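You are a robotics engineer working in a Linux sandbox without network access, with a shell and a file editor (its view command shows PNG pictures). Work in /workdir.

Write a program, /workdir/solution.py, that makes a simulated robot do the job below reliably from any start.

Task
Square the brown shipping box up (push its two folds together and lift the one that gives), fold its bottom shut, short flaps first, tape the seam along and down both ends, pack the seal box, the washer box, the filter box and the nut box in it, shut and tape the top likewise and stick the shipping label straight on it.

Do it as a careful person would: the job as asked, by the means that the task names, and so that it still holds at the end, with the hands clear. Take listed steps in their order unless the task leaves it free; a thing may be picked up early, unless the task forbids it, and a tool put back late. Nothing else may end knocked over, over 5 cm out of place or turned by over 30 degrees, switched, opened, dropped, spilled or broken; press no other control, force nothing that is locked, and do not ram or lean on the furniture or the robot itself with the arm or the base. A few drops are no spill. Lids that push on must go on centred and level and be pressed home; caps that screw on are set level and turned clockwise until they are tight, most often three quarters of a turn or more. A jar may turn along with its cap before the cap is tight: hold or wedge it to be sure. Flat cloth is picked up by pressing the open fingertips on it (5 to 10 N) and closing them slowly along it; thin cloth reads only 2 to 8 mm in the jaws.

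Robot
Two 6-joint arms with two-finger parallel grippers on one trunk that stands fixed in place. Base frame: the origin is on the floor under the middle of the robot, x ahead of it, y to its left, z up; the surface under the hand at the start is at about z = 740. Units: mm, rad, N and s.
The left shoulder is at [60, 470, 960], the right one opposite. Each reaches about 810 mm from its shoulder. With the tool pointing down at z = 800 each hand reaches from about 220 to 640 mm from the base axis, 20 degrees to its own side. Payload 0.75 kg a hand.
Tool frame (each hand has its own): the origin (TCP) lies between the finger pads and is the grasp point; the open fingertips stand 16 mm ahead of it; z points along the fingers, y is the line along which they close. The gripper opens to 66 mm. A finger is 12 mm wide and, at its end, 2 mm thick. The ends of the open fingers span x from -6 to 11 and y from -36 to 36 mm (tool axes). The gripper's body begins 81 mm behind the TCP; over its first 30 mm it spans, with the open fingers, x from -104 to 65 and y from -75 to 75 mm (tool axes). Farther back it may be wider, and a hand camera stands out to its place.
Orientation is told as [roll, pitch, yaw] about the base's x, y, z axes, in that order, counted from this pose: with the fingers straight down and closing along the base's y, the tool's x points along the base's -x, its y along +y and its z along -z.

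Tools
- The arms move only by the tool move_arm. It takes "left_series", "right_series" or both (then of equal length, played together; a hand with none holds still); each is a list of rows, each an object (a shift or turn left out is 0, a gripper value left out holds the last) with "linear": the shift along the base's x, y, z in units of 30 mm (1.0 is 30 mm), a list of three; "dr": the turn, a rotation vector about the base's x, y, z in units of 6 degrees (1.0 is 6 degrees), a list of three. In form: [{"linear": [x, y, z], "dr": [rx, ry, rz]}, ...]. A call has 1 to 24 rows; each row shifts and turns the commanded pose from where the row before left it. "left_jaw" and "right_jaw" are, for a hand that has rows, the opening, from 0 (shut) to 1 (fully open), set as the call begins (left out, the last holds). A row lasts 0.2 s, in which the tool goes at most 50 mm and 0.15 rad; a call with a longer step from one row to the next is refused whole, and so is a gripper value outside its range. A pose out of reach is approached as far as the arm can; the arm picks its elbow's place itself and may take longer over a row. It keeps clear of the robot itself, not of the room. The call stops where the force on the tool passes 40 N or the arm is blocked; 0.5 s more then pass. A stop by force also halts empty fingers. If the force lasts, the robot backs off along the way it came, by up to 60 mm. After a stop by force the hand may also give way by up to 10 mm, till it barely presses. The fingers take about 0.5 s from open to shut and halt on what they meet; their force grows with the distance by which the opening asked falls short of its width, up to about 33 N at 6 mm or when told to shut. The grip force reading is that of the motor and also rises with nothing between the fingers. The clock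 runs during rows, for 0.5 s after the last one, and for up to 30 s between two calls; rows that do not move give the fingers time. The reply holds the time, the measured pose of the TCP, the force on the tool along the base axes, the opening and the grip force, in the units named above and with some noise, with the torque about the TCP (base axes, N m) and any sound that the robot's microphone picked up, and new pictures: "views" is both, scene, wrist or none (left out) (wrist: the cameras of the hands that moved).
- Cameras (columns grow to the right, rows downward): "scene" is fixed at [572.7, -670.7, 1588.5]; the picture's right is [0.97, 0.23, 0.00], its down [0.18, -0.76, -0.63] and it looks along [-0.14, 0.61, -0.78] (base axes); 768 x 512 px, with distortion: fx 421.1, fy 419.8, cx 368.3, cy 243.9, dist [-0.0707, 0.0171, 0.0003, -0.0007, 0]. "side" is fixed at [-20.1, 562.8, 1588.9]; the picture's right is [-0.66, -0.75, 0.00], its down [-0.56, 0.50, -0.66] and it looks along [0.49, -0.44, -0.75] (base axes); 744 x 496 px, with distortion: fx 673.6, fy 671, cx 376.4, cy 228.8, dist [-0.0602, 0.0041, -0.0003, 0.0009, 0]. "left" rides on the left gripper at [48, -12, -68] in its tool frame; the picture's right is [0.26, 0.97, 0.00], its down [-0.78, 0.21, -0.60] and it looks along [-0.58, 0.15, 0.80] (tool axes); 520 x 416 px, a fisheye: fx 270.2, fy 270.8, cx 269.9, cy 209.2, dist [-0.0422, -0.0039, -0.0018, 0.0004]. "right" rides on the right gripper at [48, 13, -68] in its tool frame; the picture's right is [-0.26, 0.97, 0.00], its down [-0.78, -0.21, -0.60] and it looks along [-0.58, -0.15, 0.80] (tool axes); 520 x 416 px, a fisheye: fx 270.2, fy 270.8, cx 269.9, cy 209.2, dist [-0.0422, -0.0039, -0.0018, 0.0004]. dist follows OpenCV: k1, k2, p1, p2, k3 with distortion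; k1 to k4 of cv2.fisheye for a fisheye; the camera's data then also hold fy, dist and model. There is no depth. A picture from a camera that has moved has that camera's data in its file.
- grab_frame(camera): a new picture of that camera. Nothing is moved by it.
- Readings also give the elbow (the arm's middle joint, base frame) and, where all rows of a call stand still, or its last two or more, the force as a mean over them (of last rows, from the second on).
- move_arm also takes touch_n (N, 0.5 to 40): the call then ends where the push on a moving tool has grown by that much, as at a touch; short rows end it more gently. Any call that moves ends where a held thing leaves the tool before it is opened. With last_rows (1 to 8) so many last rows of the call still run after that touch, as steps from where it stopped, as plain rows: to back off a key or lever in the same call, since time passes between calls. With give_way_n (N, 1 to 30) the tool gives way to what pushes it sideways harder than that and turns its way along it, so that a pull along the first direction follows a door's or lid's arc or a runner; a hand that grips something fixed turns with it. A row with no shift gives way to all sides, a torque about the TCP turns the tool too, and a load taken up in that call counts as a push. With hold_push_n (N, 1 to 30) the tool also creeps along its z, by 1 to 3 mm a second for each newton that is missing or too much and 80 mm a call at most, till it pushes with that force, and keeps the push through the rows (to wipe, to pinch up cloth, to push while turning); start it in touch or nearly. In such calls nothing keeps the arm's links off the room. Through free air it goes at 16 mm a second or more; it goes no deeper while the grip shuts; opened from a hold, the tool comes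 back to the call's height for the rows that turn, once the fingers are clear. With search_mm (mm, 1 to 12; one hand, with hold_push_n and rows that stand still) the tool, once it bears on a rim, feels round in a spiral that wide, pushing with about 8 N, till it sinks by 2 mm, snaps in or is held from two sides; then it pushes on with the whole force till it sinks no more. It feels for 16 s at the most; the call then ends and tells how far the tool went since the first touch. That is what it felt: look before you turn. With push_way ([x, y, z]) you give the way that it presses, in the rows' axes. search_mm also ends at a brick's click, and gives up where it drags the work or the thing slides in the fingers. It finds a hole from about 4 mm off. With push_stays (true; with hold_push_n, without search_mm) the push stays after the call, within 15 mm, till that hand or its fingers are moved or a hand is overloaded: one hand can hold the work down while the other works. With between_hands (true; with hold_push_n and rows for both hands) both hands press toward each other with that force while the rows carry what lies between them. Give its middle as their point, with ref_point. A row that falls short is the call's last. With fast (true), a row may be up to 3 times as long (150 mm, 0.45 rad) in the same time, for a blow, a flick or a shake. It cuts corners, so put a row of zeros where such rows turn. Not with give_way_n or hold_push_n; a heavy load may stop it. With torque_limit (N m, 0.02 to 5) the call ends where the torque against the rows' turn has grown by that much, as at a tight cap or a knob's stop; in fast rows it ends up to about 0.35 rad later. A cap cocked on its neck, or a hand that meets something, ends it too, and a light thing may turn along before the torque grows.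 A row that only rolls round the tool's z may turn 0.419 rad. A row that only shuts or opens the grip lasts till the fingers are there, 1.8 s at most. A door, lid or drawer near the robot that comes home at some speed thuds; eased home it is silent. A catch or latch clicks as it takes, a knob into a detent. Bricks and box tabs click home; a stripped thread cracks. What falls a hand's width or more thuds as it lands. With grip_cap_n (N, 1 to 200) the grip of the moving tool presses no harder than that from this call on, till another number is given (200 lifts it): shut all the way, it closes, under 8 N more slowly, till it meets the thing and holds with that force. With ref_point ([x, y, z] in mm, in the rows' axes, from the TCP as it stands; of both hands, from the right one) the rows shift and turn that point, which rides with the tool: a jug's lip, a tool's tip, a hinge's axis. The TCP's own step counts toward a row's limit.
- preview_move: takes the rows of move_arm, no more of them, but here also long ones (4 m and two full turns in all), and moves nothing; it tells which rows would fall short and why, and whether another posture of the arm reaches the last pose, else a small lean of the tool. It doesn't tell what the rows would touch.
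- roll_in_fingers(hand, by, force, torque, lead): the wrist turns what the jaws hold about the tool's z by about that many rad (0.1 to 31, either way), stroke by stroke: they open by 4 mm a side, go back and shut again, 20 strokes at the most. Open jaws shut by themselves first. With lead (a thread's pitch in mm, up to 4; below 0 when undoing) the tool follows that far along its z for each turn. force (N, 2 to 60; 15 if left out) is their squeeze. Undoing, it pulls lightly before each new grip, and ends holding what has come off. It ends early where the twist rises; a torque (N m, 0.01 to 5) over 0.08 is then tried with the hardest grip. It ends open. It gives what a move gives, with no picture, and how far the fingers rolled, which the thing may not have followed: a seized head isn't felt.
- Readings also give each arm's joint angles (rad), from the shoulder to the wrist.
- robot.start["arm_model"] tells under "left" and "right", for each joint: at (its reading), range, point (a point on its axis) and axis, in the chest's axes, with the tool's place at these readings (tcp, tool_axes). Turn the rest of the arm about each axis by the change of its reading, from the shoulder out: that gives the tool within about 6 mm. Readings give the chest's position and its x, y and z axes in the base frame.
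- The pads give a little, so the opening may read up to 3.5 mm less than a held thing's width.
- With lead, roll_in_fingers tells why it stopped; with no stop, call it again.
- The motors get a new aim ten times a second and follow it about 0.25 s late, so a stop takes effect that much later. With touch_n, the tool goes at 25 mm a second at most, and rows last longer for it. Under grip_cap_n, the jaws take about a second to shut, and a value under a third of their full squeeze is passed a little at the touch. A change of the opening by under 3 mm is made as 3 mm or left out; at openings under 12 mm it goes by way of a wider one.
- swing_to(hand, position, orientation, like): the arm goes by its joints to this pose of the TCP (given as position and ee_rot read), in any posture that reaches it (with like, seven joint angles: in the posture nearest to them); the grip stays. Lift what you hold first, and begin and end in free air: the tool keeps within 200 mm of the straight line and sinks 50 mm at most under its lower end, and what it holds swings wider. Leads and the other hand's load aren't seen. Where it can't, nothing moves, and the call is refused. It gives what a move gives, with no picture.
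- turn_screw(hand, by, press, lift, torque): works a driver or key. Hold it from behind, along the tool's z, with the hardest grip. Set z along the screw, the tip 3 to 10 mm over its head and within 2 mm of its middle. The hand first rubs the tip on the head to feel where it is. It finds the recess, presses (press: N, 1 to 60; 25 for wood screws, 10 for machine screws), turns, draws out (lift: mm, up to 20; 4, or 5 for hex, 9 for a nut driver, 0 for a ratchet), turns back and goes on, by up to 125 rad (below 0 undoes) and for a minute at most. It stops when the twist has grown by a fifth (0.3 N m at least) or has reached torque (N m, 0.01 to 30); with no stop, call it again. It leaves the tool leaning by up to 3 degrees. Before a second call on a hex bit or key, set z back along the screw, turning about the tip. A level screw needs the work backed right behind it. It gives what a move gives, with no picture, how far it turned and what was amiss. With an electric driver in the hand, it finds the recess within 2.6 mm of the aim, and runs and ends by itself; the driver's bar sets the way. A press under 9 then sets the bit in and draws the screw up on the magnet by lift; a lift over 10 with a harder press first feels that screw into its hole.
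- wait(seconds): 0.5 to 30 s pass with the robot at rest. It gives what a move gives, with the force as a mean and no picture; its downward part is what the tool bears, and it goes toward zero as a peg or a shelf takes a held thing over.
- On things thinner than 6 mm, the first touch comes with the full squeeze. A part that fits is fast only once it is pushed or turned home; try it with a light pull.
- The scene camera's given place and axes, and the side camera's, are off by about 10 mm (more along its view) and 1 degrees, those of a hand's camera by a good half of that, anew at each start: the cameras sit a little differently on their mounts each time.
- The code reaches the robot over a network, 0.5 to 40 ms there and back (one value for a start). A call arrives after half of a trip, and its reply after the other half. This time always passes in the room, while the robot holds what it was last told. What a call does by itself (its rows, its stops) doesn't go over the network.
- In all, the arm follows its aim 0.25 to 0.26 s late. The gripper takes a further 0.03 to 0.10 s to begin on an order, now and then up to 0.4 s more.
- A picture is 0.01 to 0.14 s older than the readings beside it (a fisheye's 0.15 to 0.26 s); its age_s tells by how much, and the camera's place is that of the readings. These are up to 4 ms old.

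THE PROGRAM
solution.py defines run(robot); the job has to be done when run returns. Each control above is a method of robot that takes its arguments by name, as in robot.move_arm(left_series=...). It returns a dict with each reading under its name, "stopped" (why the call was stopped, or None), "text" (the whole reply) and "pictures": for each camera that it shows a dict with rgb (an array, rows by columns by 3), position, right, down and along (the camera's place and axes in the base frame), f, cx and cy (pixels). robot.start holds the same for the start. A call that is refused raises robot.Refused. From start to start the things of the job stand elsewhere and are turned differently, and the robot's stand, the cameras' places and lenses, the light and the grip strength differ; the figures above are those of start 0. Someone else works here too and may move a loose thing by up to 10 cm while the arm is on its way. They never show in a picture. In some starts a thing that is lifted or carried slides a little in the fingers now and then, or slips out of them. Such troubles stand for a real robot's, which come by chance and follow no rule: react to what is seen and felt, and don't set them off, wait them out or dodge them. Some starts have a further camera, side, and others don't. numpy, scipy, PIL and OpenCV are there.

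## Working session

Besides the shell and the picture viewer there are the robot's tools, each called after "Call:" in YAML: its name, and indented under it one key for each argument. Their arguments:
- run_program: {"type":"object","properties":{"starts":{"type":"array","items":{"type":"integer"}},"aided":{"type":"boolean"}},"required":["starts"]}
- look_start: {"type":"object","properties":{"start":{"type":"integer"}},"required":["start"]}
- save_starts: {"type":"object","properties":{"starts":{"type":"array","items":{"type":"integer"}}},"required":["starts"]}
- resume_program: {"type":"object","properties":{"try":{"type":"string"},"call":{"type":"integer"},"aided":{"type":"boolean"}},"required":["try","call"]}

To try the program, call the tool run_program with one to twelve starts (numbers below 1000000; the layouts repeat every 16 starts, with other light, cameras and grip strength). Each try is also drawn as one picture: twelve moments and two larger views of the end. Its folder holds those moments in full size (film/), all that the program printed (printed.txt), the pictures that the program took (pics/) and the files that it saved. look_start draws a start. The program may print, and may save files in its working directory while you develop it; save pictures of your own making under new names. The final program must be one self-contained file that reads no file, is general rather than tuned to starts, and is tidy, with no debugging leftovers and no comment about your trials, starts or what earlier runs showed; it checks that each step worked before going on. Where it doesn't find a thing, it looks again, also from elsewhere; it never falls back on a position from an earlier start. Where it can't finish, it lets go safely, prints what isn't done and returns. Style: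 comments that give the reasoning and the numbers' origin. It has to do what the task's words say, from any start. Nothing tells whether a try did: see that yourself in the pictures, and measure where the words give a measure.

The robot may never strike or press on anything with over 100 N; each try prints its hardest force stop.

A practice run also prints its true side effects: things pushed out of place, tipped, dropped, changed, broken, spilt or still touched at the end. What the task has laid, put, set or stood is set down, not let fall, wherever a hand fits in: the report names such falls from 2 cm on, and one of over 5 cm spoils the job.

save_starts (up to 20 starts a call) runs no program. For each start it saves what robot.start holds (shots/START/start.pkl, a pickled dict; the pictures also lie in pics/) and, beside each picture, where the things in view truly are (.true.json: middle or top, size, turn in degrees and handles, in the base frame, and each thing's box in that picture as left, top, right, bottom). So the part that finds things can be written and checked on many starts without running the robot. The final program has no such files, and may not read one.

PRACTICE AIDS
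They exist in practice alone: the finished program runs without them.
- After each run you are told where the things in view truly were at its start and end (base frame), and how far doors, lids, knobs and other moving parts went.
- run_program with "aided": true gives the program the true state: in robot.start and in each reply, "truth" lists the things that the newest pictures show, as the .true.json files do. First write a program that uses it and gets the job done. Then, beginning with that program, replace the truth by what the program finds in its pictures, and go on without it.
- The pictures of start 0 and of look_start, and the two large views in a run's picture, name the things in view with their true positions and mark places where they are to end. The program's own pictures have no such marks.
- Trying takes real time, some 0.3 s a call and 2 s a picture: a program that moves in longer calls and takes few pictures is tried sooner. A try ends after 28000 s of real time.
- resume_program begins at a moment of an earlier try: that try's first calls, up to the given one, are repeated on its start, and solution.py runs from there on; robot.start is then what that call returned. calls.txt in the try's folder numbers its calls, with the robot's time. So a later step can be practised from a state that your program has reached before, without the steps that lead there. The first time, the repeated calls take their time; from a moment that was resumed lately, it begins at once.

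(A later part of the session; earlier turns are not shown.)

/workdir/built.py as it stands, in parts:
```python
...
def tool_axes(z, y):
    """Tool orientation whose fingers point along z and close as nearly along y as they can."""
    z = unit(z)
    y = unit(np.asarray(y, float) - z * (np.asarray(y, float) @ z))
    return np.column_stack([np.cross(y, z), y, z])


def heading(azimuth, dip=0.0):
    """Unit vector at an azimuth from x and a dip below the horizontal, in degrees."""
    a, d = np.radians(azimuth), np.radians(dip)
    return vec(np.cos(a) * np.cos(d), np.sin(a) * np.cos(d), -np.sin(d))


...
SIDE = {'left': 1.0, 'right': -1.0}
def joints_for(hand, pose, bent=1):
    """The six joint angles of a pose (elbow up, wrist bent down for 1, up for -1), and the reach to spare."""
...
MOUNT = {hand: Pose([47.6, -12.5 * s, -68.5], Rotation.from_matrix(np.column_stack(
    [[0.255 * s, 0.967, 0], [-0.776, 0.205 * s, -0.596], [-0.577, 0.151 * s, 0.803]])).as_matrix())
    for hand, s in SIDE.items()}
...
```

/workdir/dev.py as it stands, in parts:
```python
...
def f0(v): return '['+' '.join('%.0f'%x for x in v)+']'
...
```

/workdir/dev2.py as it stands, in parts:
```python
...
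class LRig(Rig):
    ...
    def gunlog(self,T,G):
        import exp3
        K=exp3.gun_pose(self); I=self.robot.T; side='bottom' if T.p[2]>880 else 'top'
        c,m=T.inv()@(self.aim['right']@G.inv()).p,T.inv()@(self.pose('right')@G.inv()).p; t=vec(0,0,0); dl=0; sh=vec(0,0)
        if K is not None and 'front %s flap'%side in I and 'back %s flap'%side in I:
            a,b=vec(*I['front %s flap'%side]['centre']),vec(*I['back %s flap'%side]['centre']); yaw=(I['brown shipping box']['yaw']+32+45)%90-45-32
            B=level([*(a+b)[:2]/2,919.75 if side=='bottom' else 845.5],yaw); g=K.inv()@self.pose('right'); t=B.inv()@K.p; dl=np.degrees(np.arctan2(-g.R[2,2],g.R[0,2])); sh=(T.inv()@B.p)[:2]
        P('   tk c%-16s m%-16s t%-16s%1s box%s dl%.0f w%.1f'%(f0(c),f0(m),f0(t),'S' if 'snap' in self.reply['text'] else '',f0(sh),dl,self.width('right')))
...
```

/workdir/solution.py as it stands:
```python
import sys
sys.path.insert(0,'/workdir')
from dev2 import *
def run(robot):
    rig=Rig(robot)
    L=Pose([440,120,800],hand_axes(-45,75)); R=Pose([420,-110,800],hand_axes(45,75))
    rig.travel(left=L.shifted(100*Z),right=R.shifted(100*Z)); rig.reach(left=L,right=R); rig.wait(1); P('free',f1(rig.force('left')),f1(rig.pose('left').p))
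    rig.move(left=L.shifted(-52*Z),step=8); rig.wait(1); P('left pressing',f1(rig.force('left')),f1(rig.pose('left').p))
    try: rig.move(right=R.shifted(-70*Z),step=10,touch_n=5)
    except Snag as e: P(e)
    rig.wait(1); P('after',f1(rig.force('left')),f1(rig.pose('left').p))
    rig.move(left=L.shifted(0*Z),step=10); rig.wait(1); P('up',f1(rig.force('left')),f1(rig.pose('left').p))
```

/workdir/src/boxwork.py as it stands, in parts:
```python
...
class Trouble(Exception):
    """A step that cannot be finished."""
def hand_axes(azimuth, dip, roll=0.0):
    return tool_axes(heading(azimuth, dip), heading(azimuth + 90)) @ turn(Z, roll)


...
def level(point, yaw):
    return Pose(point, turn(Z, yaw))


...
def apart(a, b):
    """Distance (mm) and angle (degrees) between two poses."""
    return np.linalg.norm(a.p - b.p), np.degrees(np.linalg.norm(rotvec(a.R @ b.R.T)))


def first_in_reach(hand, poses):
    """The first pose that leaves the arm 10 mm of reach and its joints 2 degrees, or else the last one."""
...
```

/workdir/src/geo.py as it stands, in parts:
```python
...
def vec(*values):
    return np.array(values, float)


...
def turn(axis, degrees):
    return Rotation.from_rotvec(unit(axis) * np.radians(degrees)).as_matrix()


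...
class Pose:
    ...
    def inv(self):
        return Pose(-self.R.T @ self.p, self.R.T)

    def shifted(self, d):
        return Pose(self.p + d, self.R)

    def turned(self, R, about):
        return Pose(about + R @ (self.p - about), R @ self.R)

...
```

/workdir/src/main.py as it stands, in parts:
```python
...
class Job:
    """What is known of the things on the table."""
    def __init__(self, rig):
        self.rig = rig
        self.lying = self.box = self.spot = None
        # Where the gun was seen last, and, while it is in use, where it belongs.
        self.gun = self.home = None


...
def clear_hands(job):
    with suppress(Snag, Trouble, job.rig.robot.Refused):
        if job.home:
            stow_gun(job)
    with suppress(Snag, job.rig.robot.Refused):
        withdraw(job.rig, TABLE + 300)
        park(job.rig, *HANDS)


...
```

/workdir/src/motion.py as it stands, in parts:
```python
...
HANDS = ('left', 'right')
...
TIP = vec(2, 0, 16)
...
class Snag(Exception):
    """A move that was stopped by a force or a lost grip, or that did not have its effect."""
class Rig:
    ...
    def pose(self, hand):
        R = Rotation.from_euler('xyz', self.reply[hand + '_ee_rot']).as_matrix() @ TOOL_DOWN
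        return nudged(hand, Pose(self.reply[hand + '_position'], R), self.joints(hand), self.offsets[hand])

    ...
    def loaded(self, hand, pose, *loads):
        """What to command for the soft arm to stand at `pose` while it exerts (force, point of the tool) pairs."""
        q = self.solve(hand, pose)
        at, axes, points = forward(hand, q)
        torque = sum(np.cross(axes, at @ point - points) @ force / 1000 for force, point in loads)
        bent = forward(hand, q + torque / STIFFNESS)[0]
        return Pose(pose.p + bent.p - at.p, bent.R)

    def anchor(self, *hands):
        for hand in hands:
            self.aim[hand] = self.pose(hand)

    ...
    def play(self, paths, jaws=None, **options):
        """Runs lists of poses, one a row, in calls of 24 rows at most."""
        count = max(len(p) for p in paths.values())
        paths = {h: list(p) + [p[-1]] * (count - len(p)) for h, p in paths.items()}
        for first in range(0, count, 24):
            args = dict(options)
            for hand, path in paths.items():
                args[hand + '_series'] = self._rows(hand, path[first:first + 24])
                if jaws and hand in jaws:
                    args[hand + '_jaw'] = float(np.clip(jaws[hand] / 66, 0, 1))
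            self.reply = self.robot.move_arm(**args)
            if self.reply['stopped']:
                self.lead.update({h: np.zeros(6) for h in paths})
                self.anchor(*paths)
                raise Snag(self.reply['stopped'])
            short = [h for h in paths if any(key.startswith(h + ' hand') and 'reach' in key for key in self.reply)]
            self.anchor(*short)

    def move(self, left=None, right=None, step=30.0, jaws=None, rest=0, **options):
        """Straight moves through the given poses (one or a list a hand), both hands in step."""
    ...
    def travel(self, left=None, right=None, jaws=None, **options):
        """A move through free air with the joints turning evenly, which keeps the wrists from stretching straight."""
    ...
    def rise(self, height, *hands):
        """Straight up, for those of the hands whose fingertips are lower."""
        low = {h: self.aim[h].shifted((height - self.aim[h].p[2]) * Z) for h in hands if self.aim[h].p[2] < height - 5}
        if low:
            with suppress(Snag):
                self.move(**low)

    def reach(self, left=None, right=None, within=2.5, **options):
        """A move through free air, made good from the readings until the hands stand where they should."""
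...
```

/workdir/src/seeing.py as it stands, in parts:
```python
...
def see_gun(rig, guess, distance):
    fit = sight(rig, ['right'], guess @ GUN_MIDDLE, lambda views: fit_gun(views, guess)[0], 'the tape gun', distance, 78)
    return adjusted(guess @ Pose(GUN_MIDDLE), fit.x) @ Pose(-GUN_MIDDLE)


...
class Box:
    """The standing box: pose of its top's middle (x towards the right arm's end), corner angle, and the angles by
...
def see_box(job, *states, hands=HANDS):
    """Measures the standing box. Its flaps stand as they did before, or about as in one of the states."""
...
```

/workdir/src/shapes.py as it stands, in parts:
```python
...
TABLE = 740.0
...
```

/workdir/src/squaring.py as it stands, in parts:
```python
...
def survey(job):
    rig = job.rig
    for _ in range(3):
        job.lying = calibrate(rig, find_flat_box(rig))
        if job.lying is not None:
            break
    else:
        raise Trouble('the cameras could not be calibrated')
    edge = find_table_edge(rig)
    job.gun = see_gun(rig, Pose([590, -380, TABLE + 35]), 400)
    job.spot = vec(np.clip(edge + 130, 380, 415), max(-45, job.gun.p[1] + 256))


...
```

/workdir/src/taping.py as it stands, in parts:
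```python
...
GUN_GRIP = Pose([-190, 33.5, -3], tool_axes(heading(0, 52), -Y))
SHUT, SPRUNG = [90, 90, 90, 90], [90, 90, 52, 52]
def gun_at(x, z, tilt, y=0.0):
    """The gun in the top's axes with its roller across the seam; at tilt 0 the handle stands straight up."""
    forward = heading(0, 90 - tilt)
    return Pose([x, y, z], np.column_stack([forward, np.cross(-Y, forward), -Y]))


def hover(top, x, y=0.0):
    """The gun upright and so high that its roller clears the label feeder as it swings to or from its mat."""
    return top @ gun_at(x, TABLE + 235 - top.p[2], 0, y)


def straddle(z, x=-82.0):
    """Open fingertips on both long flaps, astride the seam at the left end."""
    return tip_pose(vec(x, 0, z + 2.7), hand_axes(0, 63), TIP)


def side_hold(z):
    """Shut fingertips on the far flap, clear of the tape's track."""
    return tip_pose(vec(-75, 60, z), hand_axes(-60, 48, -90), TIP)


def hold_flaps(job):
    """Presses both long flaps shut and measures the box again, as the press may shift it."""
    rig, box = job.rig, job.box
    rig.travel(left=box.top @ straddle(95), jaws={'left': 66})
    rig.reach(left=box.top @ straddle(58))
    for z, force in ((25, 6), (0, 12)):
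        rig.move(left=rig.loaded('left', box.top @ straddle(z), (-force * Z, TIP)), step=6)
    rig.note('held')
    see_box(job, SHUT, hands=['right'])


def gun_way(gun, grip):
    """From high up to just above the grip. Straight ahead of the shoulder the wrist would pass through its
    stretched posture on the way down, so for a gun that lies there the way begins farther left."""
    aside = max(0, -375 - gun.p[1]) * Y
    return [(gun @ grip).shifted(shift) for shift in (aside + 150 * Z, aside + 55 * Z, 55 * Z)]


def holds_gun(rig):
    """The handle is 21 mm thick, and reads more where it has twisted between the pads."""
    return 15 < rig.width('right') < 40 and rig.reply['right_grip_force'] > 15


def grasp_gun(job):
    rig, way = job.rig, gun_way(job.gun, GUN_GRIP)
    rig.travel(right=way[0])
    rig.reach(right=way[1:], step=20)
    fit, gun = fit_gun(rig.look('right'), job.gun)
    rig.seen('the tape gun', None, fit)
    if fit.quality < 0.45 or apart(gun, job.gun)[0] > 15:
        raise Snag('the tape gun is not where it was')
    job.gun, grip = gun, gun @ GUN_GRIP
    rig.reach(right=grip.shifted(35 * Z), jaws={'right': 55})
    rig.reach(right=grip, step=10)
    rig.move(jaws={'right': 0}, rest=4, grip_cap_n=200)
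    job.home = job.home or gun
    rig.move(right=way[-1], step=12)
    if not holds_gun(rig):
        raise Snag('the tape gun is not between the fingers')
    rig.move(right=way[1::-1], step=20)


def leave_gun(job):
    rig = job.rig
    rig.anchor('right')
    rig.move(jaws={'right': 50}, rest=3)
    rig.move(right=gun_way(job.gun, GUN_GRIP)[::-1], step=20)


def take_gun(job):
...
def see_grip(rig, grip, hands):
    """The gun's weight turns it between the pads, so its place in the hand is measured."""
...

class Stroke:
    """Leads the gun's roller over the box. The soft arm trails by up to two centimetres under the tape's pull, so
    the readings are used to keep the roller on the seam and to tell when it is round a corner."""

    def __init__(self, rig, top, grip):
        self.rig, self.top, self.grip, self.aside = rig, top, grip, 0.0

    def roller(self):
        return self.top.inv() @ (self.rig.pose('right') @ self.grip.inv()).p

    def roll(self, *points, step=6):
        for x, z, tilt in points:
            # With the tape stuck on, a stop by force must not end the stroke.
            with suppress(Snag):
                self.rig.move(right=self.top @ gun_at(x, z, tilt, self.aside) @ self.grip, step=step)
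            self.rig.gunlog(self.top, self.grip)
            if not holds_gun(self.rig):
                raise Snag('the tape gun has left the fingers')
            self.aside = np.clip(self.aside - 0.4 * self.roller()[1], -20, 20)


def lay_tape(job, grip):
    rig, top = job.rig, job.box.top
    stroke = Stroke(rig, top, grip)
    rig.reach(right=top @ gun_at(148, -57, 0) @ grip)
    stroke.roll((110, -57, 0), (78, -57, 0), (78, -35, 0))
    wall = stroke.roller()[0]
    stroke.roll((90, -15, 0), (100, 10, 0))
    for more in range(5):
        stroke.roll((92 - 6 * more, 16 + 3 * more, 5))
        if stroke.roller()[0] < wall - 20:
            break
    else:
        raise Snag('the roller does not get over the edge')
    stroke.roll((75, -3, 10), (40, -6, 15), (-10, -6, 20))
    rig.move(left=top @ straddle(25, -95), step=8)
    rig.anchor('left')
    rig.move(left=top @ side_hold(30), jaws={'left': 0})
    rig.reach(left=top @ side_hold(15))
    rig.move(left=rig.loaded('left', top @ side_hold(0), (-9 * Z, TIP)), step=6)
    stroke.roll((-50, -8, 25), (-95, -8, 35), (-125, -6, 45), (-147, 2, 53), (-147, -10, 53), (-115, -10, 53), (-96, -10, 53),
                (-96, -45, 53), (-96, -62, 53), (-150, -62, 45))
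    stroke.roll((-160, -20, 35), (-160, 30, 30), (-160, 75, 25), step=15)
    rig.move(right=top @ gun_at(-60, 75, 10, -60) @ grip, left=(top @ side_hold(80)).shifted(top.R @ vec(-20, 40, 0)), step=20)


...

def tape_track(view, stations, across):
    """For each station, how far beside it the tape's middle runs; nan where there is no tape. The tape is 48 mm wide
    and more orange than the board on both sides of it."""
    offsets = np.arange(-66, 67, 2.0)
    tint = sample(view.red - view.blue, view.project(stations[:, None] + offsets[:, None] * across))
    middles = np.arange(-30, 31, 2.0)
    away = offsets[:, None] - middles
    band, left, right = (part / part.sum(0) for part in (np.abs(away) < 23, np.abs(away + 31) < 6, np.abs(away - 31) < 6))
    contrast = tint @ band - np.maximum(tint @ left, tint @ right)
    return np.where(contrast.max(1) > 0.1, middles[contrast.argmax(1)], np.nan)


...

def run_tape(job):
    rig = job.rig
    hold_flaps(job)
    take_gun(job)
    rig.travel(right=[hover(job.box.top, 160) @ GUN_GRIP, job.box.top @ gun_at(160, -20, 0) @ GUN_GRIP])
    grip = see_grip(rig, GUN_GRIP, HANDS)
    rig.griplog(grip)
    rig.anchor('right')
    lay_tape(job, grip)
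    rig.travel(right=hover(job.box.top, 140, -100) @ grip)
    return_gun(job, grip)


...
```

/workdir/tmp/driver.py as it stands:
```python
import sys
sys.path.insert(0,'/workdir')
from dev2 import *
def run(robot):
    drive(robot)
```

```bash
cd /workdir; python3 - <<'E'
s=open('src/motion.py').read()
s=s.replace("""                self.lead.update({h: np.zeros(6) for h in paths})
                self.anchor(*paths)
""","""                # A stop also ends whatever press the other hand was keeping up.
                self.lead = {h: np.zeros(6) for h in HANDS}
                self.anchor(*HANDS)
""")
open('src/motion.py','w').write(s)
s=open('src/taping.py').read()
old=s[s.index("class Stroke:"):s.index("def tape_track")]
new='''class Stroke:
    """Leads the gun's roller over the box while the left hand is sent to `hold`. The soft arm trails by up to two
    centimetres under the tape's pull, so the readings are used to keep the roller on the seam."""

    def __init__(self, job, grip, hold):
        self.rig, self.top, self.grip, self.hold, self.aside = job.rig, job.box.top, grip, hold, 0.0

    def roller(self):
        return self.top.inv() @ (self.rig.pose('right') @ self.grip.inv()).p

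    def hand_at(self, x, z, tilt):
        """Where the arm is too short, the handle is slewed about the roller, which gains 6 mm a degree."""
        gun = gun_at(x, z, tilt, self.aside)
        return first_in_reach('right', [self.top @ gun.turned(turn(Z, slew) @ turn(X, slew / 2), gun.p) @ self.grip
                                        for slew in np.arange(0, 7, 0.5)])

    def roll(self, *points, step=6):
        for point in points:
            # With the tape stuck on, a stop by force must not end the stroke.
            with suppress(Snag):
                if apart(self.rig.aim['left'], self.hold)[0] > 3:
                    self.rig.move(left=self.hold, step=6)
                self.rig.move(right=self.hand_at(*point), step=step)
            self.rig.gunlog(self.top, self.grip)
            if not holds_gun(self.rig):
                raise Snag('the tape gun has left the fingers')
            self.aside = np.clip(self.aside + 0.4 * (2 - self.roller()[1]), -15, 15)


def up_right_end(stroke):
    """The roller starts 57 mm down the wall. It catches on the edge unless it is led well over it."""
    stroke.rig.reach(right=stroke.hand_at(148, -57, 0))
    stroke.roll((110, -57, 0), (78, -57, 0), (78, -35, 0), (90, -15, 0), (100, 12, 0))
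    for more in range(5):
        stroke.roll((92 - 4 * more, 18 + 3 * more, 5))
        if stroke.roller()[0] < 100:
            return
    raise Snag('the roller does not get over the edge')


def along_seam(stroke):
    """Halfway along, the tape holds the flaps, and the left hand gets out of its track."""
    rig, top = stroke.rig, stroke.top
    stroke.roll((80, -3, 10))
    stroke.aside -= 3
    stroke.roll((40, -6, 15), (-10, -6, 20))
    rig.move(left=top @ straddle(25, -95), step=8)
    rig.anchor('left')
    rig.move(left=top @ side_hold(30), jaws={'left': 0})
    rig.reach(left=top @ side_hold(15))
    stroke.hold = rig.loaded('left', top @ side_hold(0), (-9 * Z, TIP))
    stroke.roll((-50, -8, 25), (-95, -8, 35), (-125, -6, 45))


def down_left_end(stroke):
    """Past the edge the roller hangs free, and is brought to the very top of the wall before it presses on it."""
    stroke.aside = 2.0
    stroke.roll((-143, 2, 53))
    stroke.aside = 2.0
    with suppress(Snag):
        stroke.rig.reach(right=stroke.hand_at(-143, -3, 53), step=6)
    stroke.roll((-115, -3, 53), (-96, 0, 53), (-96, -25, 53))
    if stroke.roller()[2] > -14:
        raise Snag('the roller is not on the end wall')
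    stroke.roll((-96, -45, 53), (-96, -60, 53), (-150, -60, 45))
    stroke.roll((-155, -20, 35), (-150, 30, 30), (-140, 75, 20), step=15)


def lay_tape(job, grip, hold):
    rig, top, stroke = job.rig, job.box.top, Stroke(job, grip, hold)
    try:
        up_right_end(stroke)
        along_seam(stroke)
        down_left_end(stroke)
        rig.move(right=top @ gun_at(-60, 75, 10, -60) @ grip, left=top @ side_hold(80).shifted(vec(-20, 40, 0)), step=20)
    except Snag:
        rig.rise(rig.aim['right'].p[2] + 75 - stroke.roller()[2], 'right')
        rig.rise(top.p[2] + 100, 'left')


def return_gun(job, grip):
    """From anywhere at the height of `hover` back to where the gun was first taken. The arm cannot fold much closer
    than to a gun whose roller lies at x = 550."""
    rig, job.gun = job.rig, job.home.shifted(np.clip(555 - job.home.p[0], 0, 15) * X)
    rig.travel(right=gun_way(job.gun, grip)[0])
    grip = see_grip(rig, grip, ['right'])
    rig.reach(right=gun_way(job.gun, grip)[1:], step=20)
    rig.reach(right=(job.gun @ grip).shifted(2 * Z), step=8)
    leave_gun(job)


def stow_gun(job):
    """Sees to it that the gun lies in its place, whatever has become of it."""
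    rig = job.rig
    for _ in range(4):
        try:
            if holds_gun(rig):
                rig.rise(TABLE + 235, 'right')
                return_gun(job, GUN_GRIP)
            job.gun = see_gun(rig, job.gun, 300)
            distance, angle = apart(job.gun, job.home or job.gun)
            if job.idle or distance < 32 and angle < 12:
                job.idle = job.idle or job.gun
                return
            take_gun(job)
        except Snag:
            rig.anchor('right')
    raise Trouble('the tape gun could not be put back')


'''
s=s.replace(old,new)
s=s.replace("""    job.home = job.home or gun
""","""    if job.idle and (job.home is None or apart(gun, job.idle)[0] > 25):
        # Where someone else has put the gun is where it belongs from then on.
        job.home = gun
    job.idle = None
""")
s=s.replace("""    \"\"\"Presses both long flaps shut and measures the box again, as the press may shift it.\"\"\"""","""    \"\"\"Presses both long flaps shut and measures the box again, as the press may shift it. Returns the hand's aim.\"\"\"""")
s=s.replace("""    see_box(job, SHUT, hands=['right'])

""","""    hold = rig.aim['left']
    see_box(job, SHUT, hands=['right'])
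    return hold

""")
s=s.replace("""    hold_flaps(job)
    take_gun(job)""","""    hold = hold_flaps(job)
    take_gun(job)""").replace("""    lay_tape(job, grip)
    rig.travel(right=hover(job.box.top, 140, -100) @ grip)
    return_gun(job, grip)
""","""    lay_tape(job, grip, hold)
    if holds_gun(rig):
        rig.travel(right=hover(job.box.top, 140, -100) @ grip)
        return_gun(job, grip)
""").replace("""        try:
            run_tape(job)
        except Snag:
            job.rig.anchor(*HANDS)
""","""        with suppress(Snag):
            run_tape(job)
""")
open('src/taping.py','w').write(s)
s=open('src/main.py').read()
s=s.replace("""        # Where the gun was seen last, and, while it is in use, where it belongs.
        self.gun = self.home = None
""","""        # Where the gun was seen last, where it belongs, and where it was left (None while it is in use).
        self.gun = self.home = self.idle = None
""").replace("        if job.home:\n","        if job.home and not job.idle:\n")
open('src/main.py','w').write(s)
s=open('src/squaring.py').read()
s=s.replace("    job.gun = see_gun(rig, Pose([590, -380, TABLE + 35]), 400)","    job.gun = job.idle = see_gun(rig, Pose([590, -380, TABLE + 35]), 400)")
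open('src/squaring.py','w').write(s)
E
sed -n 30,58p src/geo.py; cat src/turning.py src/labelling.py
```

```text
def tool_axes(z, y):
    """Tool orientation whose fingers point along z and close as nearly along y as they can."""
    z = unit(z)
    y = unit(np.asarray(y, float) - z * (np.asarray(y, float) @ z))
    return np.column_stack([np.cross(y, z), y, z])


def heading(azimuth, dip=0.0):
    """Unit vector at an azimuth from x and a dip below the horizontal, in degrees."""
    a, d = np.radians(azimuth), np.radians(dip)
    return vec(np.cos(a) * np.cos(d), np.sin(a) * np.cos(d), -np.sin(d))


class Pose:
    def __init__(self, p=(0, 0, 0), R=None):
        self.p = np.array(p, float)
        self.R = np.eye(3) if R is None else np.array(R, float)

    def __matmul__(self, other):
        if isinstance(other, Pose):
            return Pose(self.R @ other.p + self.p, self.R @ other.R)
        return np.asarray(other, float) @ self.R.T + self.p

    def inv(self):
        return Pose(-self.R.T @ self.p, self.R.T)

    def shifted(self, d):
        return Pose(self.p + d, self.R)

from taping import *

PACKING_SPOT = vec(385, 25)
# By the panels' areas the centre of weight lies 11 mm from the middle, towards the open end. Held there, the box turns
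# with the fingertips; a centimetre off, its weight would swing it round.
PIVOT = 12.0
# The pivot's height over the table with the box on its flaps, on its end and on its bottom.
PIVOT_HEIGHTS = (127 - PIVOT, HALF_L, HALF_H + PIVOT)


def resting_box(corner):
    """Values: x and y of the pivot, yaw, and the number of quarter turns made from bottom up."""
    body = box_slabs(vec(corner), np.full((1, 4), 90.0), np.zeros((1, 4)))
    body.p = body.p + PIVOT * Z
    return lambda v: body.moved(np.column_stack([v[:, :2], TABLE + np.interp(v[:, 3], range(3), PIVOT_HEIGHTS)]),
                                turns(Z, v[:, 2]) @ turns(-Y, 90 * v[:, 3]))


def pivot_pose(hand, quarters, gap=0.0):
    """Shut fingertips on a long wall, rolled with the box (level axes at the pivot). The hands lean just enough to
    keep the grippers above the table and the small boxes; leaning more, the tips lose their hold."""
    if hand == 'left':
        R = hand_axes(-84, 26 + quarters, 130 + 95 * quarters)
    else:
        R = hand_axes(102, 12.5 + quarters, 252 - 93 * quarters)
    return tip_pose(SIDE[hand] * (HALF_W + 1 + gap) * Y, R, TIP)


def quarter_turn(rig, state, goal):
    """Both hands pinch the box between their fingertips, lift it, roll it a quarter turn and set it down. One pinch
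    does not last through half a turn."""
    done = round(state[3])
    start, end = (level([*v[:2], TABLE + PIVOT_HEIGHTS[round(v[3])]], v[2]) for v in (state, goal))
    trim = {h: np.zeros(3) for h in HANDS}

    def on_the_way(share):
        # The corners sweep 161 mm round the pivot at the open end and 131 mm at the other, and pass 2 cm over the table.
        height = np.interp(4 * share, range(5), ((150, 178, 178, 165, 130), (135, 150, 150, 135, 95))[done])
        return Pose([*start.towards(end, share).p[:2], TABLE + height], start.towards(end, min(1, 2 * share)).R), done + share

    def carry(frames, step):
        frame, quarters = frames[-1]
        across = frame.R[:, 1]
        rig.move(**{h: [rig.loaded(h, f @ pivot_pose(h, q), (-SIDE[h] * 11 * across, TIP)).shifted(trim[h]) for f, q in frames]
                    for h in HANDS}, step=step)
        lag = {h: frame @ pivot_pose(h, quarters) @ TIP - rig.pose(h) @ TIP for h in HANDS}
        rig.note('s %.2f' % quarters, frame.R.T @ lag['left'], frame.R.T @ lag['right'], rig.rolled(frame))
        if (lag['left'] - lag['right']) @ across > 15:
            raise Snag('the box is not between the fingertips')
        for h in HANDS:
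            trim[h] += 0.6 * (lag[h] + across * ((sum(lag.values()) / 2 - lag[h]) @ across))

    rig.travel(left=(start @ pivot_pose('left', done, 50)).shifted(120 * Z),
               right=(start @ pivot_pose('right', done, 60)).shifted(170 * Z), jaws={h: 0 for h in HANDS})
    rig.move(**{h: (start @ pivot_pose(h, done, 30)).shifted(10 * Z) for h in HANDS})
    rig.reach(**{h: start @ pivot_pose(h, done, 6) for h in HANDS}, within=2)
    carry([(start, done)], 6)
    for first, last in ((0, 0), (0, 0.5), (0.5, 0.75), (0.75, 1)):
        carry([on_the_way(s) for s in np.linspace(first, last, 5)[1:]], 12)
    carry([(end, done + 1)], 6)
    rig.move(**{h: (end @ pivot_pose(h, done + 1, 20)).shifted(10 * Z) for h in HANDS}, step=6)
    rig.move(**{h: (end @ pivot_pose(h, done + 1, 50)).shifted(70 * Z) for h in HANDS})


def see_turned(rig, corner, guesses):
    """Either way up the box has the same outline; the tape tells which side is on top."""
    def examine(views):
        return locate(views, [view.cardboard() for view in views], resting_box(corner), guesses, [25, 25, 8, 0], [130, 130, 35, 0])

    rig.rise(TABLE + 2 * HALF_L + 50, *HANDS)
    state = sight(rig, HANDS, vec(*guesses[0][:2], TABLE + 150), examine, 'the box').x
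    if state[3] != 1:
        state[3] = 0 if taped(rig.views, level([*state[:2], TABLE + 127 + HALF_H], state[2]), SEAM).mean() > 0.5 else 2
    return state


def turn_over(job):
    rig, box = job.rig, job.box
    state = vec(*box.top.p[:2], azimuth_of(box.top.R[:, 0]), 0)
    # On its end the box stands 15 mm nearer, which keeps its flaps off the instruction board.
    goals = vec(*(job.spot + PACKING_SPOT) / 2 - [15, 0], SPOT_YAW, 1), vec(*PACKING_SPOT, SPOT_YAW, 2)
    for _ in range(6):
        goal = goals[round(state[3])]
        try:
            quarter_turn(rig, state, goal)
        except Snag:
            withdraw(rig, TABLE + 2 * HALF_L + 50)
        state = see_turned(rig, box.corner, [goal, state])
        if state[3] == 2:
            job.box = Box(level([*state[:2], TABLE + 2 * HALF_H], state[2]), 180 - box.corner, np.zeros(4), 90)
            return
    raise Trouble('the box could not be turned over')


def inner_pose(hand, angle):
    """Shut fingertips on the inner face of the long flap on that hand's side."""
    out = SIDE[hand] * Y
    up, normal = flap_axes(out, angle)
    R = hand_axes(-3, 58) if hand == 'left' else hand_axes(92, 62)
    return touching(hinge_of(out) + 58 * up - BOARD / 2 * normal, -normal, R)


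def splay_flaps(job):
    """Both long flaps are pushed outward at once, so the box stays where it is. From 80 degrees they return to 45."""
    rig, top, rests = job.rig, job.box.top, {'left': job.box.far, 'right': job.box.near}
    start = {h: top @ inner_pose(h, min(rests[h], 0) + 12) for h in HANDS}
    rig.travel(**{h: above(top, p).shifted(SIDE[h] * 20 * top.R[:, 1]) for h, p in start.items()}, jaws={h: 0 for h in HANDS})
    rig.reach(**{h: p.shifted(40 * Z) for h, p in start.items()})
    rig.reach(**start, step=10)
    rig.move(**{h: [rig.loaded(h, top @ inner_pose(h, a), (top.R @ flap_axes(SIDE[h] * Y, a)[1]
                                                         * crease_force(5 - a, -rests[h], 8), TIP))
                    for a in np.linspace(min(rests[h], 0) + 5, -80, 12)] for h in HANDS}, step=8)
    rig.note('splayed')
    rig.wait(2)
    rig.move(**{h: [top @ inner_pose(h, a) for a in (-70, -50, -30)] + [(top @ inner_pose(h, -10)).shifted(60 * Z)]
                for h in HANDS}, step=12)


def open_wide(job):
    """The left hand only gets down into the box if that stands near it, with the long flaps spread."""
    for _ in range(6):
        astray = off_spot(job.box, PACKING_SPOT, 25, 8)
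        if not astray and max(job.box.near, job.box.far) < -32:
            return
        try:
            if astray:
                drag_box(job, PACKING_SPOT)
            else:
                splay_flaps(job)
        except Snag:
            withdraw(job.rig, job.box.top.p[2] + 115)
        see_box(job, job.box.flaps if astray else [0, 0, -45, -45])
    raise Trouble('the box could not be made ready for packing')
from packing import *

# The label's axes: origin in its middle, x along it and away from the end that overhangs the feeder.
# One finger goes under that end's right corner and one over it.
LABEL_GRIP = tip_pose(vec(-46, -26, 0), turn(Y, 22) @ hand_axes(55, 0, 90), (2, 0, 11))
LABEL_Y = -33.0


def push_out(job):
    """The hand that lays the label reaches back over the robot's platform unless the box stands 395 mm out."""
    rig, top = job.rig, job.box.top
    way = (400 - top.p[0]) / top.R[0, 1]
    if way > 12:
        top = top @ Pose(-ALONG * X)
        rig.travel(right=(top @ back_stop(25)).shifted(70 * Z), jaws={'right': 60})
        rig.reach(right=top @ back_stop(15))
        rig.move(right=top @ back_stop(-way), step=8)
        rig.move(right=(top @ back_stop(25 - way)).shifted(70 * Z))
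        job.box.top = job.box.top @ Pose(way * Y)
    see_box(job)


def take_label(job):
    rig, centre = job.rig, job.gun @ vec(-100, -85, 0)
    centre[2] = FEEDER
    label = sight(rig, ['right'], centre, lambda views: fit_label(views[0], centre, 160, range(-40, 41, 8)),
                  'the label', 230, 88).pose
    grip = (label @ LABEL_GRIP).shifted(4 * Z)
    ready = grip @ Pose(-45 * Z)
    rig.travel(right=ready.shifted(90 * Z), jaws={'right': 30})
    rig.reach(right=ready)
    view, = rig.look('right')
    again = Sighting(view, view.white(), LABEL_HALF, 1, label, 1)
    rig.seen('the label', None, again)
    if again.quality < 0.7 or apart(again.pose, label)[0] > 9:
        raise Snag('the label is not where it was')
    rig.reach(right=grip, step=10)
    rig.move(jaws={'right': 0}, rest=4, grip_cap_n=200)
    rig.move(right=[grip.shifted(45 * Z), grip.shifted(vec(-20, 0, 130))], step=12)


def hanging_label(held):
    """The label as six strips that droop like a beam. Values: shift and turn of the held end, slope of the free one."""
    def shape(v):
        slope = 22 + (v[:, 6:] - 22) * (1 - (1 - np.arange(6) / 5) ** 3)
        R = turns(Y, slope.ravel()).reshape(-1, 6, 3, 3)
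        along = R[..., 0] * LABEL_HALF[0] / 3
        return placed(Slabs(np.cumsum(along, 1) - along / 2, R, [LABEL_HALF / [6, 1, 1]] * 6), held, v)
    return shape


def label_askew(rig):
    """The label sags and turns between the pads. Returns the angle by which its free end hangs to the side."""
    views = rig.look('left')
    held = rig.pose('right') @ LABEL_GRIP.inv() @ Pose([-LABEL_HALF[0], 0, 4])
    fit = locate(views, [views[0].white()], hanging_label(held), [[0, 0, 0, -6, 0, yaw, 42] for yaw in (0, 12, -12)],
                 [6, 6, 3, 5, 4, 10, 10], [15, 15, 0, 0, 0, 25, 0], enough=0.7, spacing=4)
    rig.seen('the label held', views, fit)
    if fit.found < 25:
        raise Snag('the label is not between the fingers')
    first, *_, last = held.inv() @ hanging_label(held)(fit.x[None]).p[0]
    return np.degrees(np.arcsin((last - first)[1] / (LABEL_HALF[0] * 5 / 3)))


def lay_label(job):
    """The free end touches first and sticks; the hand then comes down and back, so that the label lies out flat."""
    rig, top = job.rig, job.box.top @ Pose(LABEL_Y * Y)

    def at(x, z, y=0):
        return top @ Pose([x, y, z]) @ LABEL_GRIP

    rig.travel(right=at(14, 105), left=vantage('left', top @ vec(0, 0, 70), 230, -40, 88))
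    rig.reach(right=at(14, 105))
    askew = label_askew(rig)
    rig.note('askew', askew)
    rig.packed(top)
    top = top @ Pose().turned(turn(Z, -askew), vec(*LABEL_GRIP.p[:2], 0))
    rig.reach(right=at(14, 80))
    rig.reach(right=at(13, 50), step=6)
    rig.reach(right=at(2, 20), step=6)
    rig.move(jaws={'right': 12}, rest=3)
    rig.move(right=at(-3, 25, -30), step=6)
    rig.move(right=at(2, 80, -90), step=12)


def label_on_box(job):
    """The label's pose, if it lies on the box's top."""
    rig, top = job.rig, see_box(job).top
    rig.travel(left=vantage('left', top.p, 280, -40, 92))
    seen = fit_label(rig.look('left')[0], top.p, 70, azimuth_of(top.R[:, 0]) + np.arange(-40, 41, 8))
    rig.seen('the label', None, seen)
    rig.packed(top)
    return level([*seen.pose.p[:2], top.p[2]], azimuth_of(seen.pose.R[:, 0])) if seen.quality > 0.7 else None


def press_label(job, label):
    """Dabs the label down from its middle outward; wiping could shift it before the glue holds."""
    rig, R = job.rig, hand_axes(90, 66)
    park(rig, 'left')
    rig.travel(right=label @ touching(40 * Z, Z, R, 20), jaws={'right': 20})
    for x in (0, 40, -40):
        for y in (0, 27, -27):
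            dab = label @ touching(vec(x, y, 0), Z, R, 20)
            rig.move(right=dab.shifted(14 * Z), step=15)
            with suppress(Snag):
                rig.move(right=rig.loaded('right', dab, (-5 * Z, TIP)), step=8)
            rig.note('dab', (label.inv() @ (rig.pose('right') @ TIP))[2], rig.force('right')[2])
            rig.move(right=dab.shifted(14 * Z), step=15)


def stick_label(job):
    for _ in range(4):
        try:
            push_out(job)
            take_label(job)
            lay_label(job)
        except Snag:
            withdraw(job.rig, job.box.top.p[2] + 115)
        label = label_on_box(job)
        if label:
            break
    else:
        raise Trouble('the label could not be laid on the box')
    press_label(job, label)
    label = label_on_box(job)
    if not label or apart(label, job.box.top)[1] > 7:
        raise Trouble('the label does not lie straight on the box')
```

```bash
cd /workdir; cat > tmp/mock.py <<'E'
from dev2 import *
import main
from main import *
class Mock(Rig):
    """follows every command exactly"""
    def __init__(self):
        self.offsets={h:np.zeros(6) for h in HANDS}; self.lead={h:np.zeros(6) for h in HANDS}; self.mount=dict(MOUNT)
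        self.aim={h:Pose([320,400*SIDE[h],1100],hand_axes(-20*SIDE[h],75)) for h in HANDS}; self.w={'left':66,'right':22}; self.reply={'left_grip_force':30,'right_grip_force':30}; self.worst=999
    def pose(self,h): return self.aim[h]
    def width(self,h): return self.w[h]
    def joints(self,h): return joints_for(h,self.aim[h])[0]
    def play(self,paths,jaws=None,**o):
        for h,p in paths.items():
            self.worst=min(self.worst,min(joints_for(h,x)[1] for x in p)); self.aim[h]=p[-1]
    def wait(self,s): pass
    def note(self,*a): pass
    def gunlog(self,T,G): print(f0(T.inv()@(self.aim['right']@G.inv()).p),'%.0f'%joints_for('right',self.aim['right'])[1],end='; ')
if __name__=='__main__':
    job=Job(Mock()); job.box=Box(level([381,-26,917.4],-35.7),90,SHUT,0)
    G=Pose([-196,33.7,-2],tool_axes(heading(0,37.5),-Y)); job.rig.aim['right']=job.box.top@gun_at(160,-20,0)@G
    hold=job.rig.aim['left']=job.box.top@straddle(-20)
    lay_tape(job,G,hold); print(job.rig.worst)
E
./py tmp/mock.py; cp tmp/driver.py solution.py; ./build
```

```text
[110 -0 -57] 87; [78 1 -57] 94; [78 1 -35] 82; [90 2 -15] 69; [100 2 12] 51; [92 2 18] 54; [80 2 -3] 73; [40 -1 -6] 82; [-10 0 -6] 76; [-50 1 -8] 64; [-95 1 -8] 37; [-125 2 -6] 10; [-143 2 2] 12; [-115 2 -3] 12; [-96 2 -0] 13; [-96 2 -25] 21; [-96 2 -45] 26; [-96 2 -60] 30; [-150 2 -60] 13; [-155 2 -20] 11; [-150 2 30] 11; [-140 2 75] 11; 10.301956220897864
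/workdir/built.py 2062 lines
```

Call:
run_program:
  starts: [192,194,196,198,199,200,201,202,203,205,206,207]
  aided: true

```text
start 192: the program ran to its end; ended at 113 s after 102 calls; force stops 0; side effects: ct carton back bottom is still touched; ct carton right bottom is still touched; picture: runs/102_start192/film.png
truly, at the start (base frame, mm): brown shipping box middle [438.0, 69.0, 742.0], turned -101.0 degrees; seal box middle [442.0, 400.0, 764.0], turned -44.0 degrees; brown shipping box inside top [394.0, 78.0, 818.0], turned -101.0 degrees; washer box middle [513.0, 470.0, 766.0], turned -49.0 degrees; filter box middle [533.0, 307.0, 763.0], turned -47.0 degrees; nut box middle [604.0, 377.0, 765.0], turned -43.0 degrees; shipping label middle [439.0, -465.0, 821.0], turned -94.0 degrees; brown shipping box back bottom flap middle [321.0, -60.0, 751.0], turned to 0.0 degrees (shut 90.0, open 0.0); brown shipping box back wall middle [408.0, -78.0, 751.0], turned to 178.0 degrees (shut 90.0, open 0.0); brown shipping box front bottom flap middle [351.0, 87.0, 742.0], turned to 0.0 degrees (shut 90.0, open 0.0); brown shipping box left bottom flap middle [362.0, 120.0, 748.0], turned to 0.0 degrees (shut 90.0, open 0.0); brown shipping box left wall middle [445.0, 103.0, 748.0], turned to 2.0 degrees (shut 90.0, open 0.0); brown shipping box back top flap middle [495.0, -96.0, 751.0], turned to 0.0 degrees (shut 90.0, open 0.0); order board middle [519.0, 392.0, 743.0], turned -136.0 degrees; brown shipping box front top flap middle [525.0, 51.0, 742.0], turned to 0.0 degrees (shut 90.0, open 0.0); brown shipping box left top flap middle [528.0, 87.0, 748.0], turned to 0.0 degrees (shut 90.0, open 0.0)
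truly, at the end (base frame, mm): brown shipping box middle [287.0, -5.0, 939.0], turned -42.0 degrees; seal box middle [442.0, 400.0, 764.0], turned -43.0 degrees; brown shipping box inside top [214.0, -11.0, 990.0], turned -42.0 degrees; washer box middle [513.0, 471.0, 766.0], turned -48.0 degrees; filter box middle [533.0, 308.0, 763.0], turned -46.0 degrees; nut box middle [604.0, 378.0, 765.0], turned -43.0 degrees; shipping label middle [439.0, -465.0, 821.0], turned -94.0 degrees; brown shipping box right bottom flap middle [320.0, -150.0, 1076.0], turned to -5.8 degrees (shut 90.0, open 0.0); brown shipping box right wall middle [368.0, -81.0, 1085.0], turned to 20.0 degrees (shut 90.0, open 0.0); brown shipping box back bottom flap middle [275.0, -121.0, 1071.0], turned to -1.0 degrees (shut 90.0, open 0.0); brown shipping box back wall middle [329.0, -50.0, 1077.0], turned to 160.0 degrees (shut 90.0, open 0.0); brown shipping box back top flap middle [382.0, 20.0, 1084.0], turned to 0.0 degrees (shut 90.0, open 0.0); brown shipping box right top flap middle [419.0, -13.0, 1092.0], turned to -0.0 degrees (shut 90.0, open 0.0); brown shipping box front top flap middle [340.0, 66.0, 947.0], turned to 1.2 degrees (shut 90.0, open 0.0); brown shipping box left top flap middle [299.0, 93.0, 939.0], turned to 0.0 degrees (shut 90.0, open 0.0); brown shipping box front bottom flap middle [233.0, -75.0, 933.0], turned to 0.6 degrees (shut 90.0, open 0.0)
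truly, parts that move: brown shipping box back bottom flap turns from 90 (shut) to 0 (open) degrees: 0 at the start, -1 to 0.4 on the way, -1 at the end; brown shipping box back wall turns from 90 (shut) to 0 (open) degrees: 178 at the start, 118.5 to 178 on the way, 160 at the end; brown shipping box front bottom flap turns from 90 (shut) to 0 (open) degrees: 0 at the start, -0.8 to 1 on the way, 0.6 at the end; brown shipping box left bottom flap turns from 90 (shut) to 0 (open) degrees: 0 at the start, 0 to 0.3 on the way, 0.3 at the end; brown shipping box left wall turns from 90 (shut) to 0 (open) degrees: 2 at the start, 2 to 61.5 on the way, 21.4 at the end; brown shipping box back top flap turns from 90 (shut) to 0 (open) degrees: 0 at the start, 0 to 0 on the way, 0 at the end; brown shipping box front top flap turns from 90 (shut) to 0 (open) degrees: 0 at the start, 0 to 1.2 on the way, 1.2 at the end; brown shipping box left top flap turns from 90 (shut) to 0 (open) degrees: 0 at the start, 0 to 0 on the way, 0 at the end

start 194: the program ran to its end; ended at 1081 s after 784 calls; force stops 0; side effects: none; picture: runs/102_start194/film.png
truly, at the start (base frame, mm): seal box middle [535.0, 318.0, 764.0], turned -86.0 degrees; brown shipping box inside top [387.0, -59.0, 818.0], turned -94.0 degrees; washer box middle [635.0, 322.0, 766.0], turned -91.0 degrees; filter box middle [539.0, 188.0, 763.0], turned -89.0 degrees; nut box middle [639.0, 192.0, 765.0], turned -85.0 degrees; shipping label middle [487.0, -555.0, 821.0], turned -87.0 degrees; brown shipping box back bottom flap middle [333.0, -205.0, 751.0], turned to 0.0 degrees (shut 90.0, open 0.0); brown shipping box front bottom flap middle [343.0, -56.0, 742.0],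 turned to 0.0 degrees (shut 90.0, open 0.0); brown shipping box left bottom flap middle [349.0, -21.0, 748.0], turned to 0.0 degrees (shut 90.0, open 0.0); brown shipping box back wall middle [421.0, -211.0, 751.0], turned to 178.0 degrees (shut 90.0, open 0.0); brown shipping box right bottom flap middle [334.0, -241.0, 744.0], turned to -0.0 degrees (shut 90.0, open 0.0); brown shipping box left wall middle [433.0, -26.0, 748.0], turned to 2.0 degrees (shut 90.0, open 0.0); brown shipping box right wall middle [419.0, -246.0, 744.0], turned to 2.0 degrees (shut 90.0, open 0.0); brown shipping box back top flap middle [510.0, -217.0, 751.0], turned to 0.0 degrees (shut 90.0, open 0.0); brown shipping box front top flap middle [520.0, -67.0, 742.0], turned to 0.0 degrees (shut 90.0, open 0.0); brown shipping box left top flap middle [518.0, -32.0, 748.0], turned to 0.0 degrees (shut 90.0, open 0.0)
truly, at the end (base frame, mm): brown shipping box middle [361.0, -66.0, 792.0], turned 147.0 degrees; seal box middle [427.0, -58.0, 765.0], turned -130.0 degrees; brown shipping box inside top [403.0, -2.0, 748.0], turned 147.0 degrees; washer box middle [431.0, 39.0, 767.0], turned -33.0 degrees; filter box middle [339.0, 3.0, 764.0], turned -120.0 degrees; nut box middle [392.0, -13.0, 784.0], turned -124.0 degrees; shipping label middle [387.0, -26.0, 845.0], turned -121.0 degrees; red tape gun middle [440.0, -424.0, 775.0], turned 3.0 degrees; tape gun board middle [449.0, -492.0, 743.0], turned -87.0 degrees; label feeder middle [513.0, -553.0, 783.0], turned -87.0 degrees; wiping cloth middle [474.0, 590.0, 766.0], its own corners [[575.0, 555.0, 742.0], [476.0, 585.0, 741.0], [346.0, 660.0, 741.0], [471.0, 551.0, 781.0]], 17% lying open; brown shipping box right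 top flap middle [342.0, 38.0, 839.0], turned to 90.0 degrees (shut 90.0, open 0.0)
truly, parts that move: brown shipping box back bottom flap turns from 90 (shut) to 0 (open) degrees: 0 at the start, -2.7 to 90.3 on the way, 90 at the end; brown shipping box front bottom flap turns from 90 (shut) to 0 (open) degrees: 0 at the start, -2.2 to 90.3 on the way, 90 at the end; brown shipping box left bottom flap turns from 90 (shut) to 0 (open) degrees: 0 at the start, -0.2 to 148.8 on the way, 89.7 at the end; brown shipping box back wall turns from 90 (shut) to 0 (open) degrees: 178 at the start, 45 to 178 on the way, 90.1 at the end; brown shipping box right bottom flap turns from 90 (shut) to 0 (open) degrees: -0 at the start, -0 to 149.9 on the way, 89.7 at the end; brown shipping box left wall turns from 90 (shut) to 0 (open) degrees: 2 at the start, 2 to 135 on the way, 89.9 at the end; brown shipping box right wall turns from 90 (shut) to 0 (open) degrees: 2 at the start, 2 to 135 on the way, 89.9 at the end; brown shipping box back top flap turns from 90 (shut) to 0 (open) degrees: 0 at the start, -43.8 to 90.3 on the way, 90.2 at the end

start 196: the program ran to its end; ended at 1039 s after 765 calls; force stops 3, the hardest at 48 N; side effects: none; picture: runs/102_start196/film.png
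truly, at the start (base frame, mm): brown shipping box middle [410.0, 50.0, 742.0], turned -90.0 degrees; seal box middle [631.0, 421.0, 764.0], turned 150.0 degrees; brown shipping box inside top [365.0, 50.0, 818.0], turned -90.0 degrees; washer box middle [579.0, 336.0, 766.0], turned 145.0 degrees; filter box middle [521.0, 489.0, 763.0], turned 147.0 degrees; nut box middle [468.0, 405.0, 765.0], turned 151.0 degrees; shipping label middle [450.0, -450.0, 821.0], turned -90.0 degrees; brown shipping box back bottom flap middle [321.0, -100.0, 751.0], turned to 0.0 degrees (shut 90.0, open 0.0); brown shipping box front bottom flap middle [321.0, 50.0, 742.0], turned to 0.0 degrees (shut 90.0, open 0.0); brown shipping box back wall middle [410.0, -100.0, 751.0], turned to 178.0 degrees (shut 90.0, open 0.0); brown shipping box left bottom flap middle [325.0, 85.0, 748.0], turned to 0.0 degrees (shut 90.0, open 0.0); brown shipping box right wall middle [410.0, -135.0, 744.0], turned to 2.0 degrees (shut 90.0, open 0.0); brown shipping box left wall middle [410.0, 85.0, 748.0], turned to 2.0 degrees (shut 90.0, open 0.0); brown shipping box back top flap middle [499.0, -100.0, 751.0], turned to 0.0 degrees (shut 90.0, open 0.0); brown shipping box left top flap middle [495.0, 85.0, 748.0], turned to 0.0 degrees (shut 90.0, open 0.0); brown shipping box right top flap middle [495.0, -135.0, 744.0], turned to -0.0 degrees (shut 90.0, open 0.0)
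truly, at the end (base frame, mm): brown shipping box middle [363.0, -45.0, 792.0], turned 150.0 degrees; seal box middle [400.0, -17.0, 764.0], turned 62.0 degrees; washer box middle [419.0, 58.0, 767.0], turned 150.0 degrees; filter box middle [347.0, 22.0, 764.0], turned 65.0 degrees; nut box middle [385.0, 1.0, 801.0], turned 61.0 degrees; shipping label middle [439.0, -346.0, 813.0], turned 122.0 degrees; brown shipping box right top flap middle [336.0, 60.0, 839.0], turned to 90.0 degrees (shut 90.0, open 0.0); brown shipping box front top flap middle [382.0, -12.0, 843.0], turned to 90.3 degrees (shut 90.0, open 0.0); brown shipping box back top flap middle [417.0, 57.0, 843.0], turned to 90.3 degrees (shut 90.0, open 0.0); brown shipping box left top flap middle [463.0, -15.0, 838.0], turned to 91.7 degrees (shut 90.0, open 0.0); brown shipping box right wall middle [303.0, 78.0, 792.0], turned to 88.4 degrees (shut 90.0, open 0.0); brown shipping box back wall middle [436.0, 90.0, 792.0], turned to 91.6 degrees (shut 90.0, open 0.0); brown shipping box left wall middle [497.0, -33.0, 792.0], turned to 88.4 degrees (shut 90.0, open 0.0); brown shipping box front bottom flap middle [382.0, -12.0, 742.0], turned to 90.0 degrees (shut 90.0, open 0.0); brown shipping box back bottom flap middle [417.0, 57.0, 742.0], turned to 90.0 degrees (shut 90.0, open 0.0); brown shipping box left bottom flap middle [463.0, -15.0, 745.0], turned to 89.7 degrees (shut 90.0, open 0.0)
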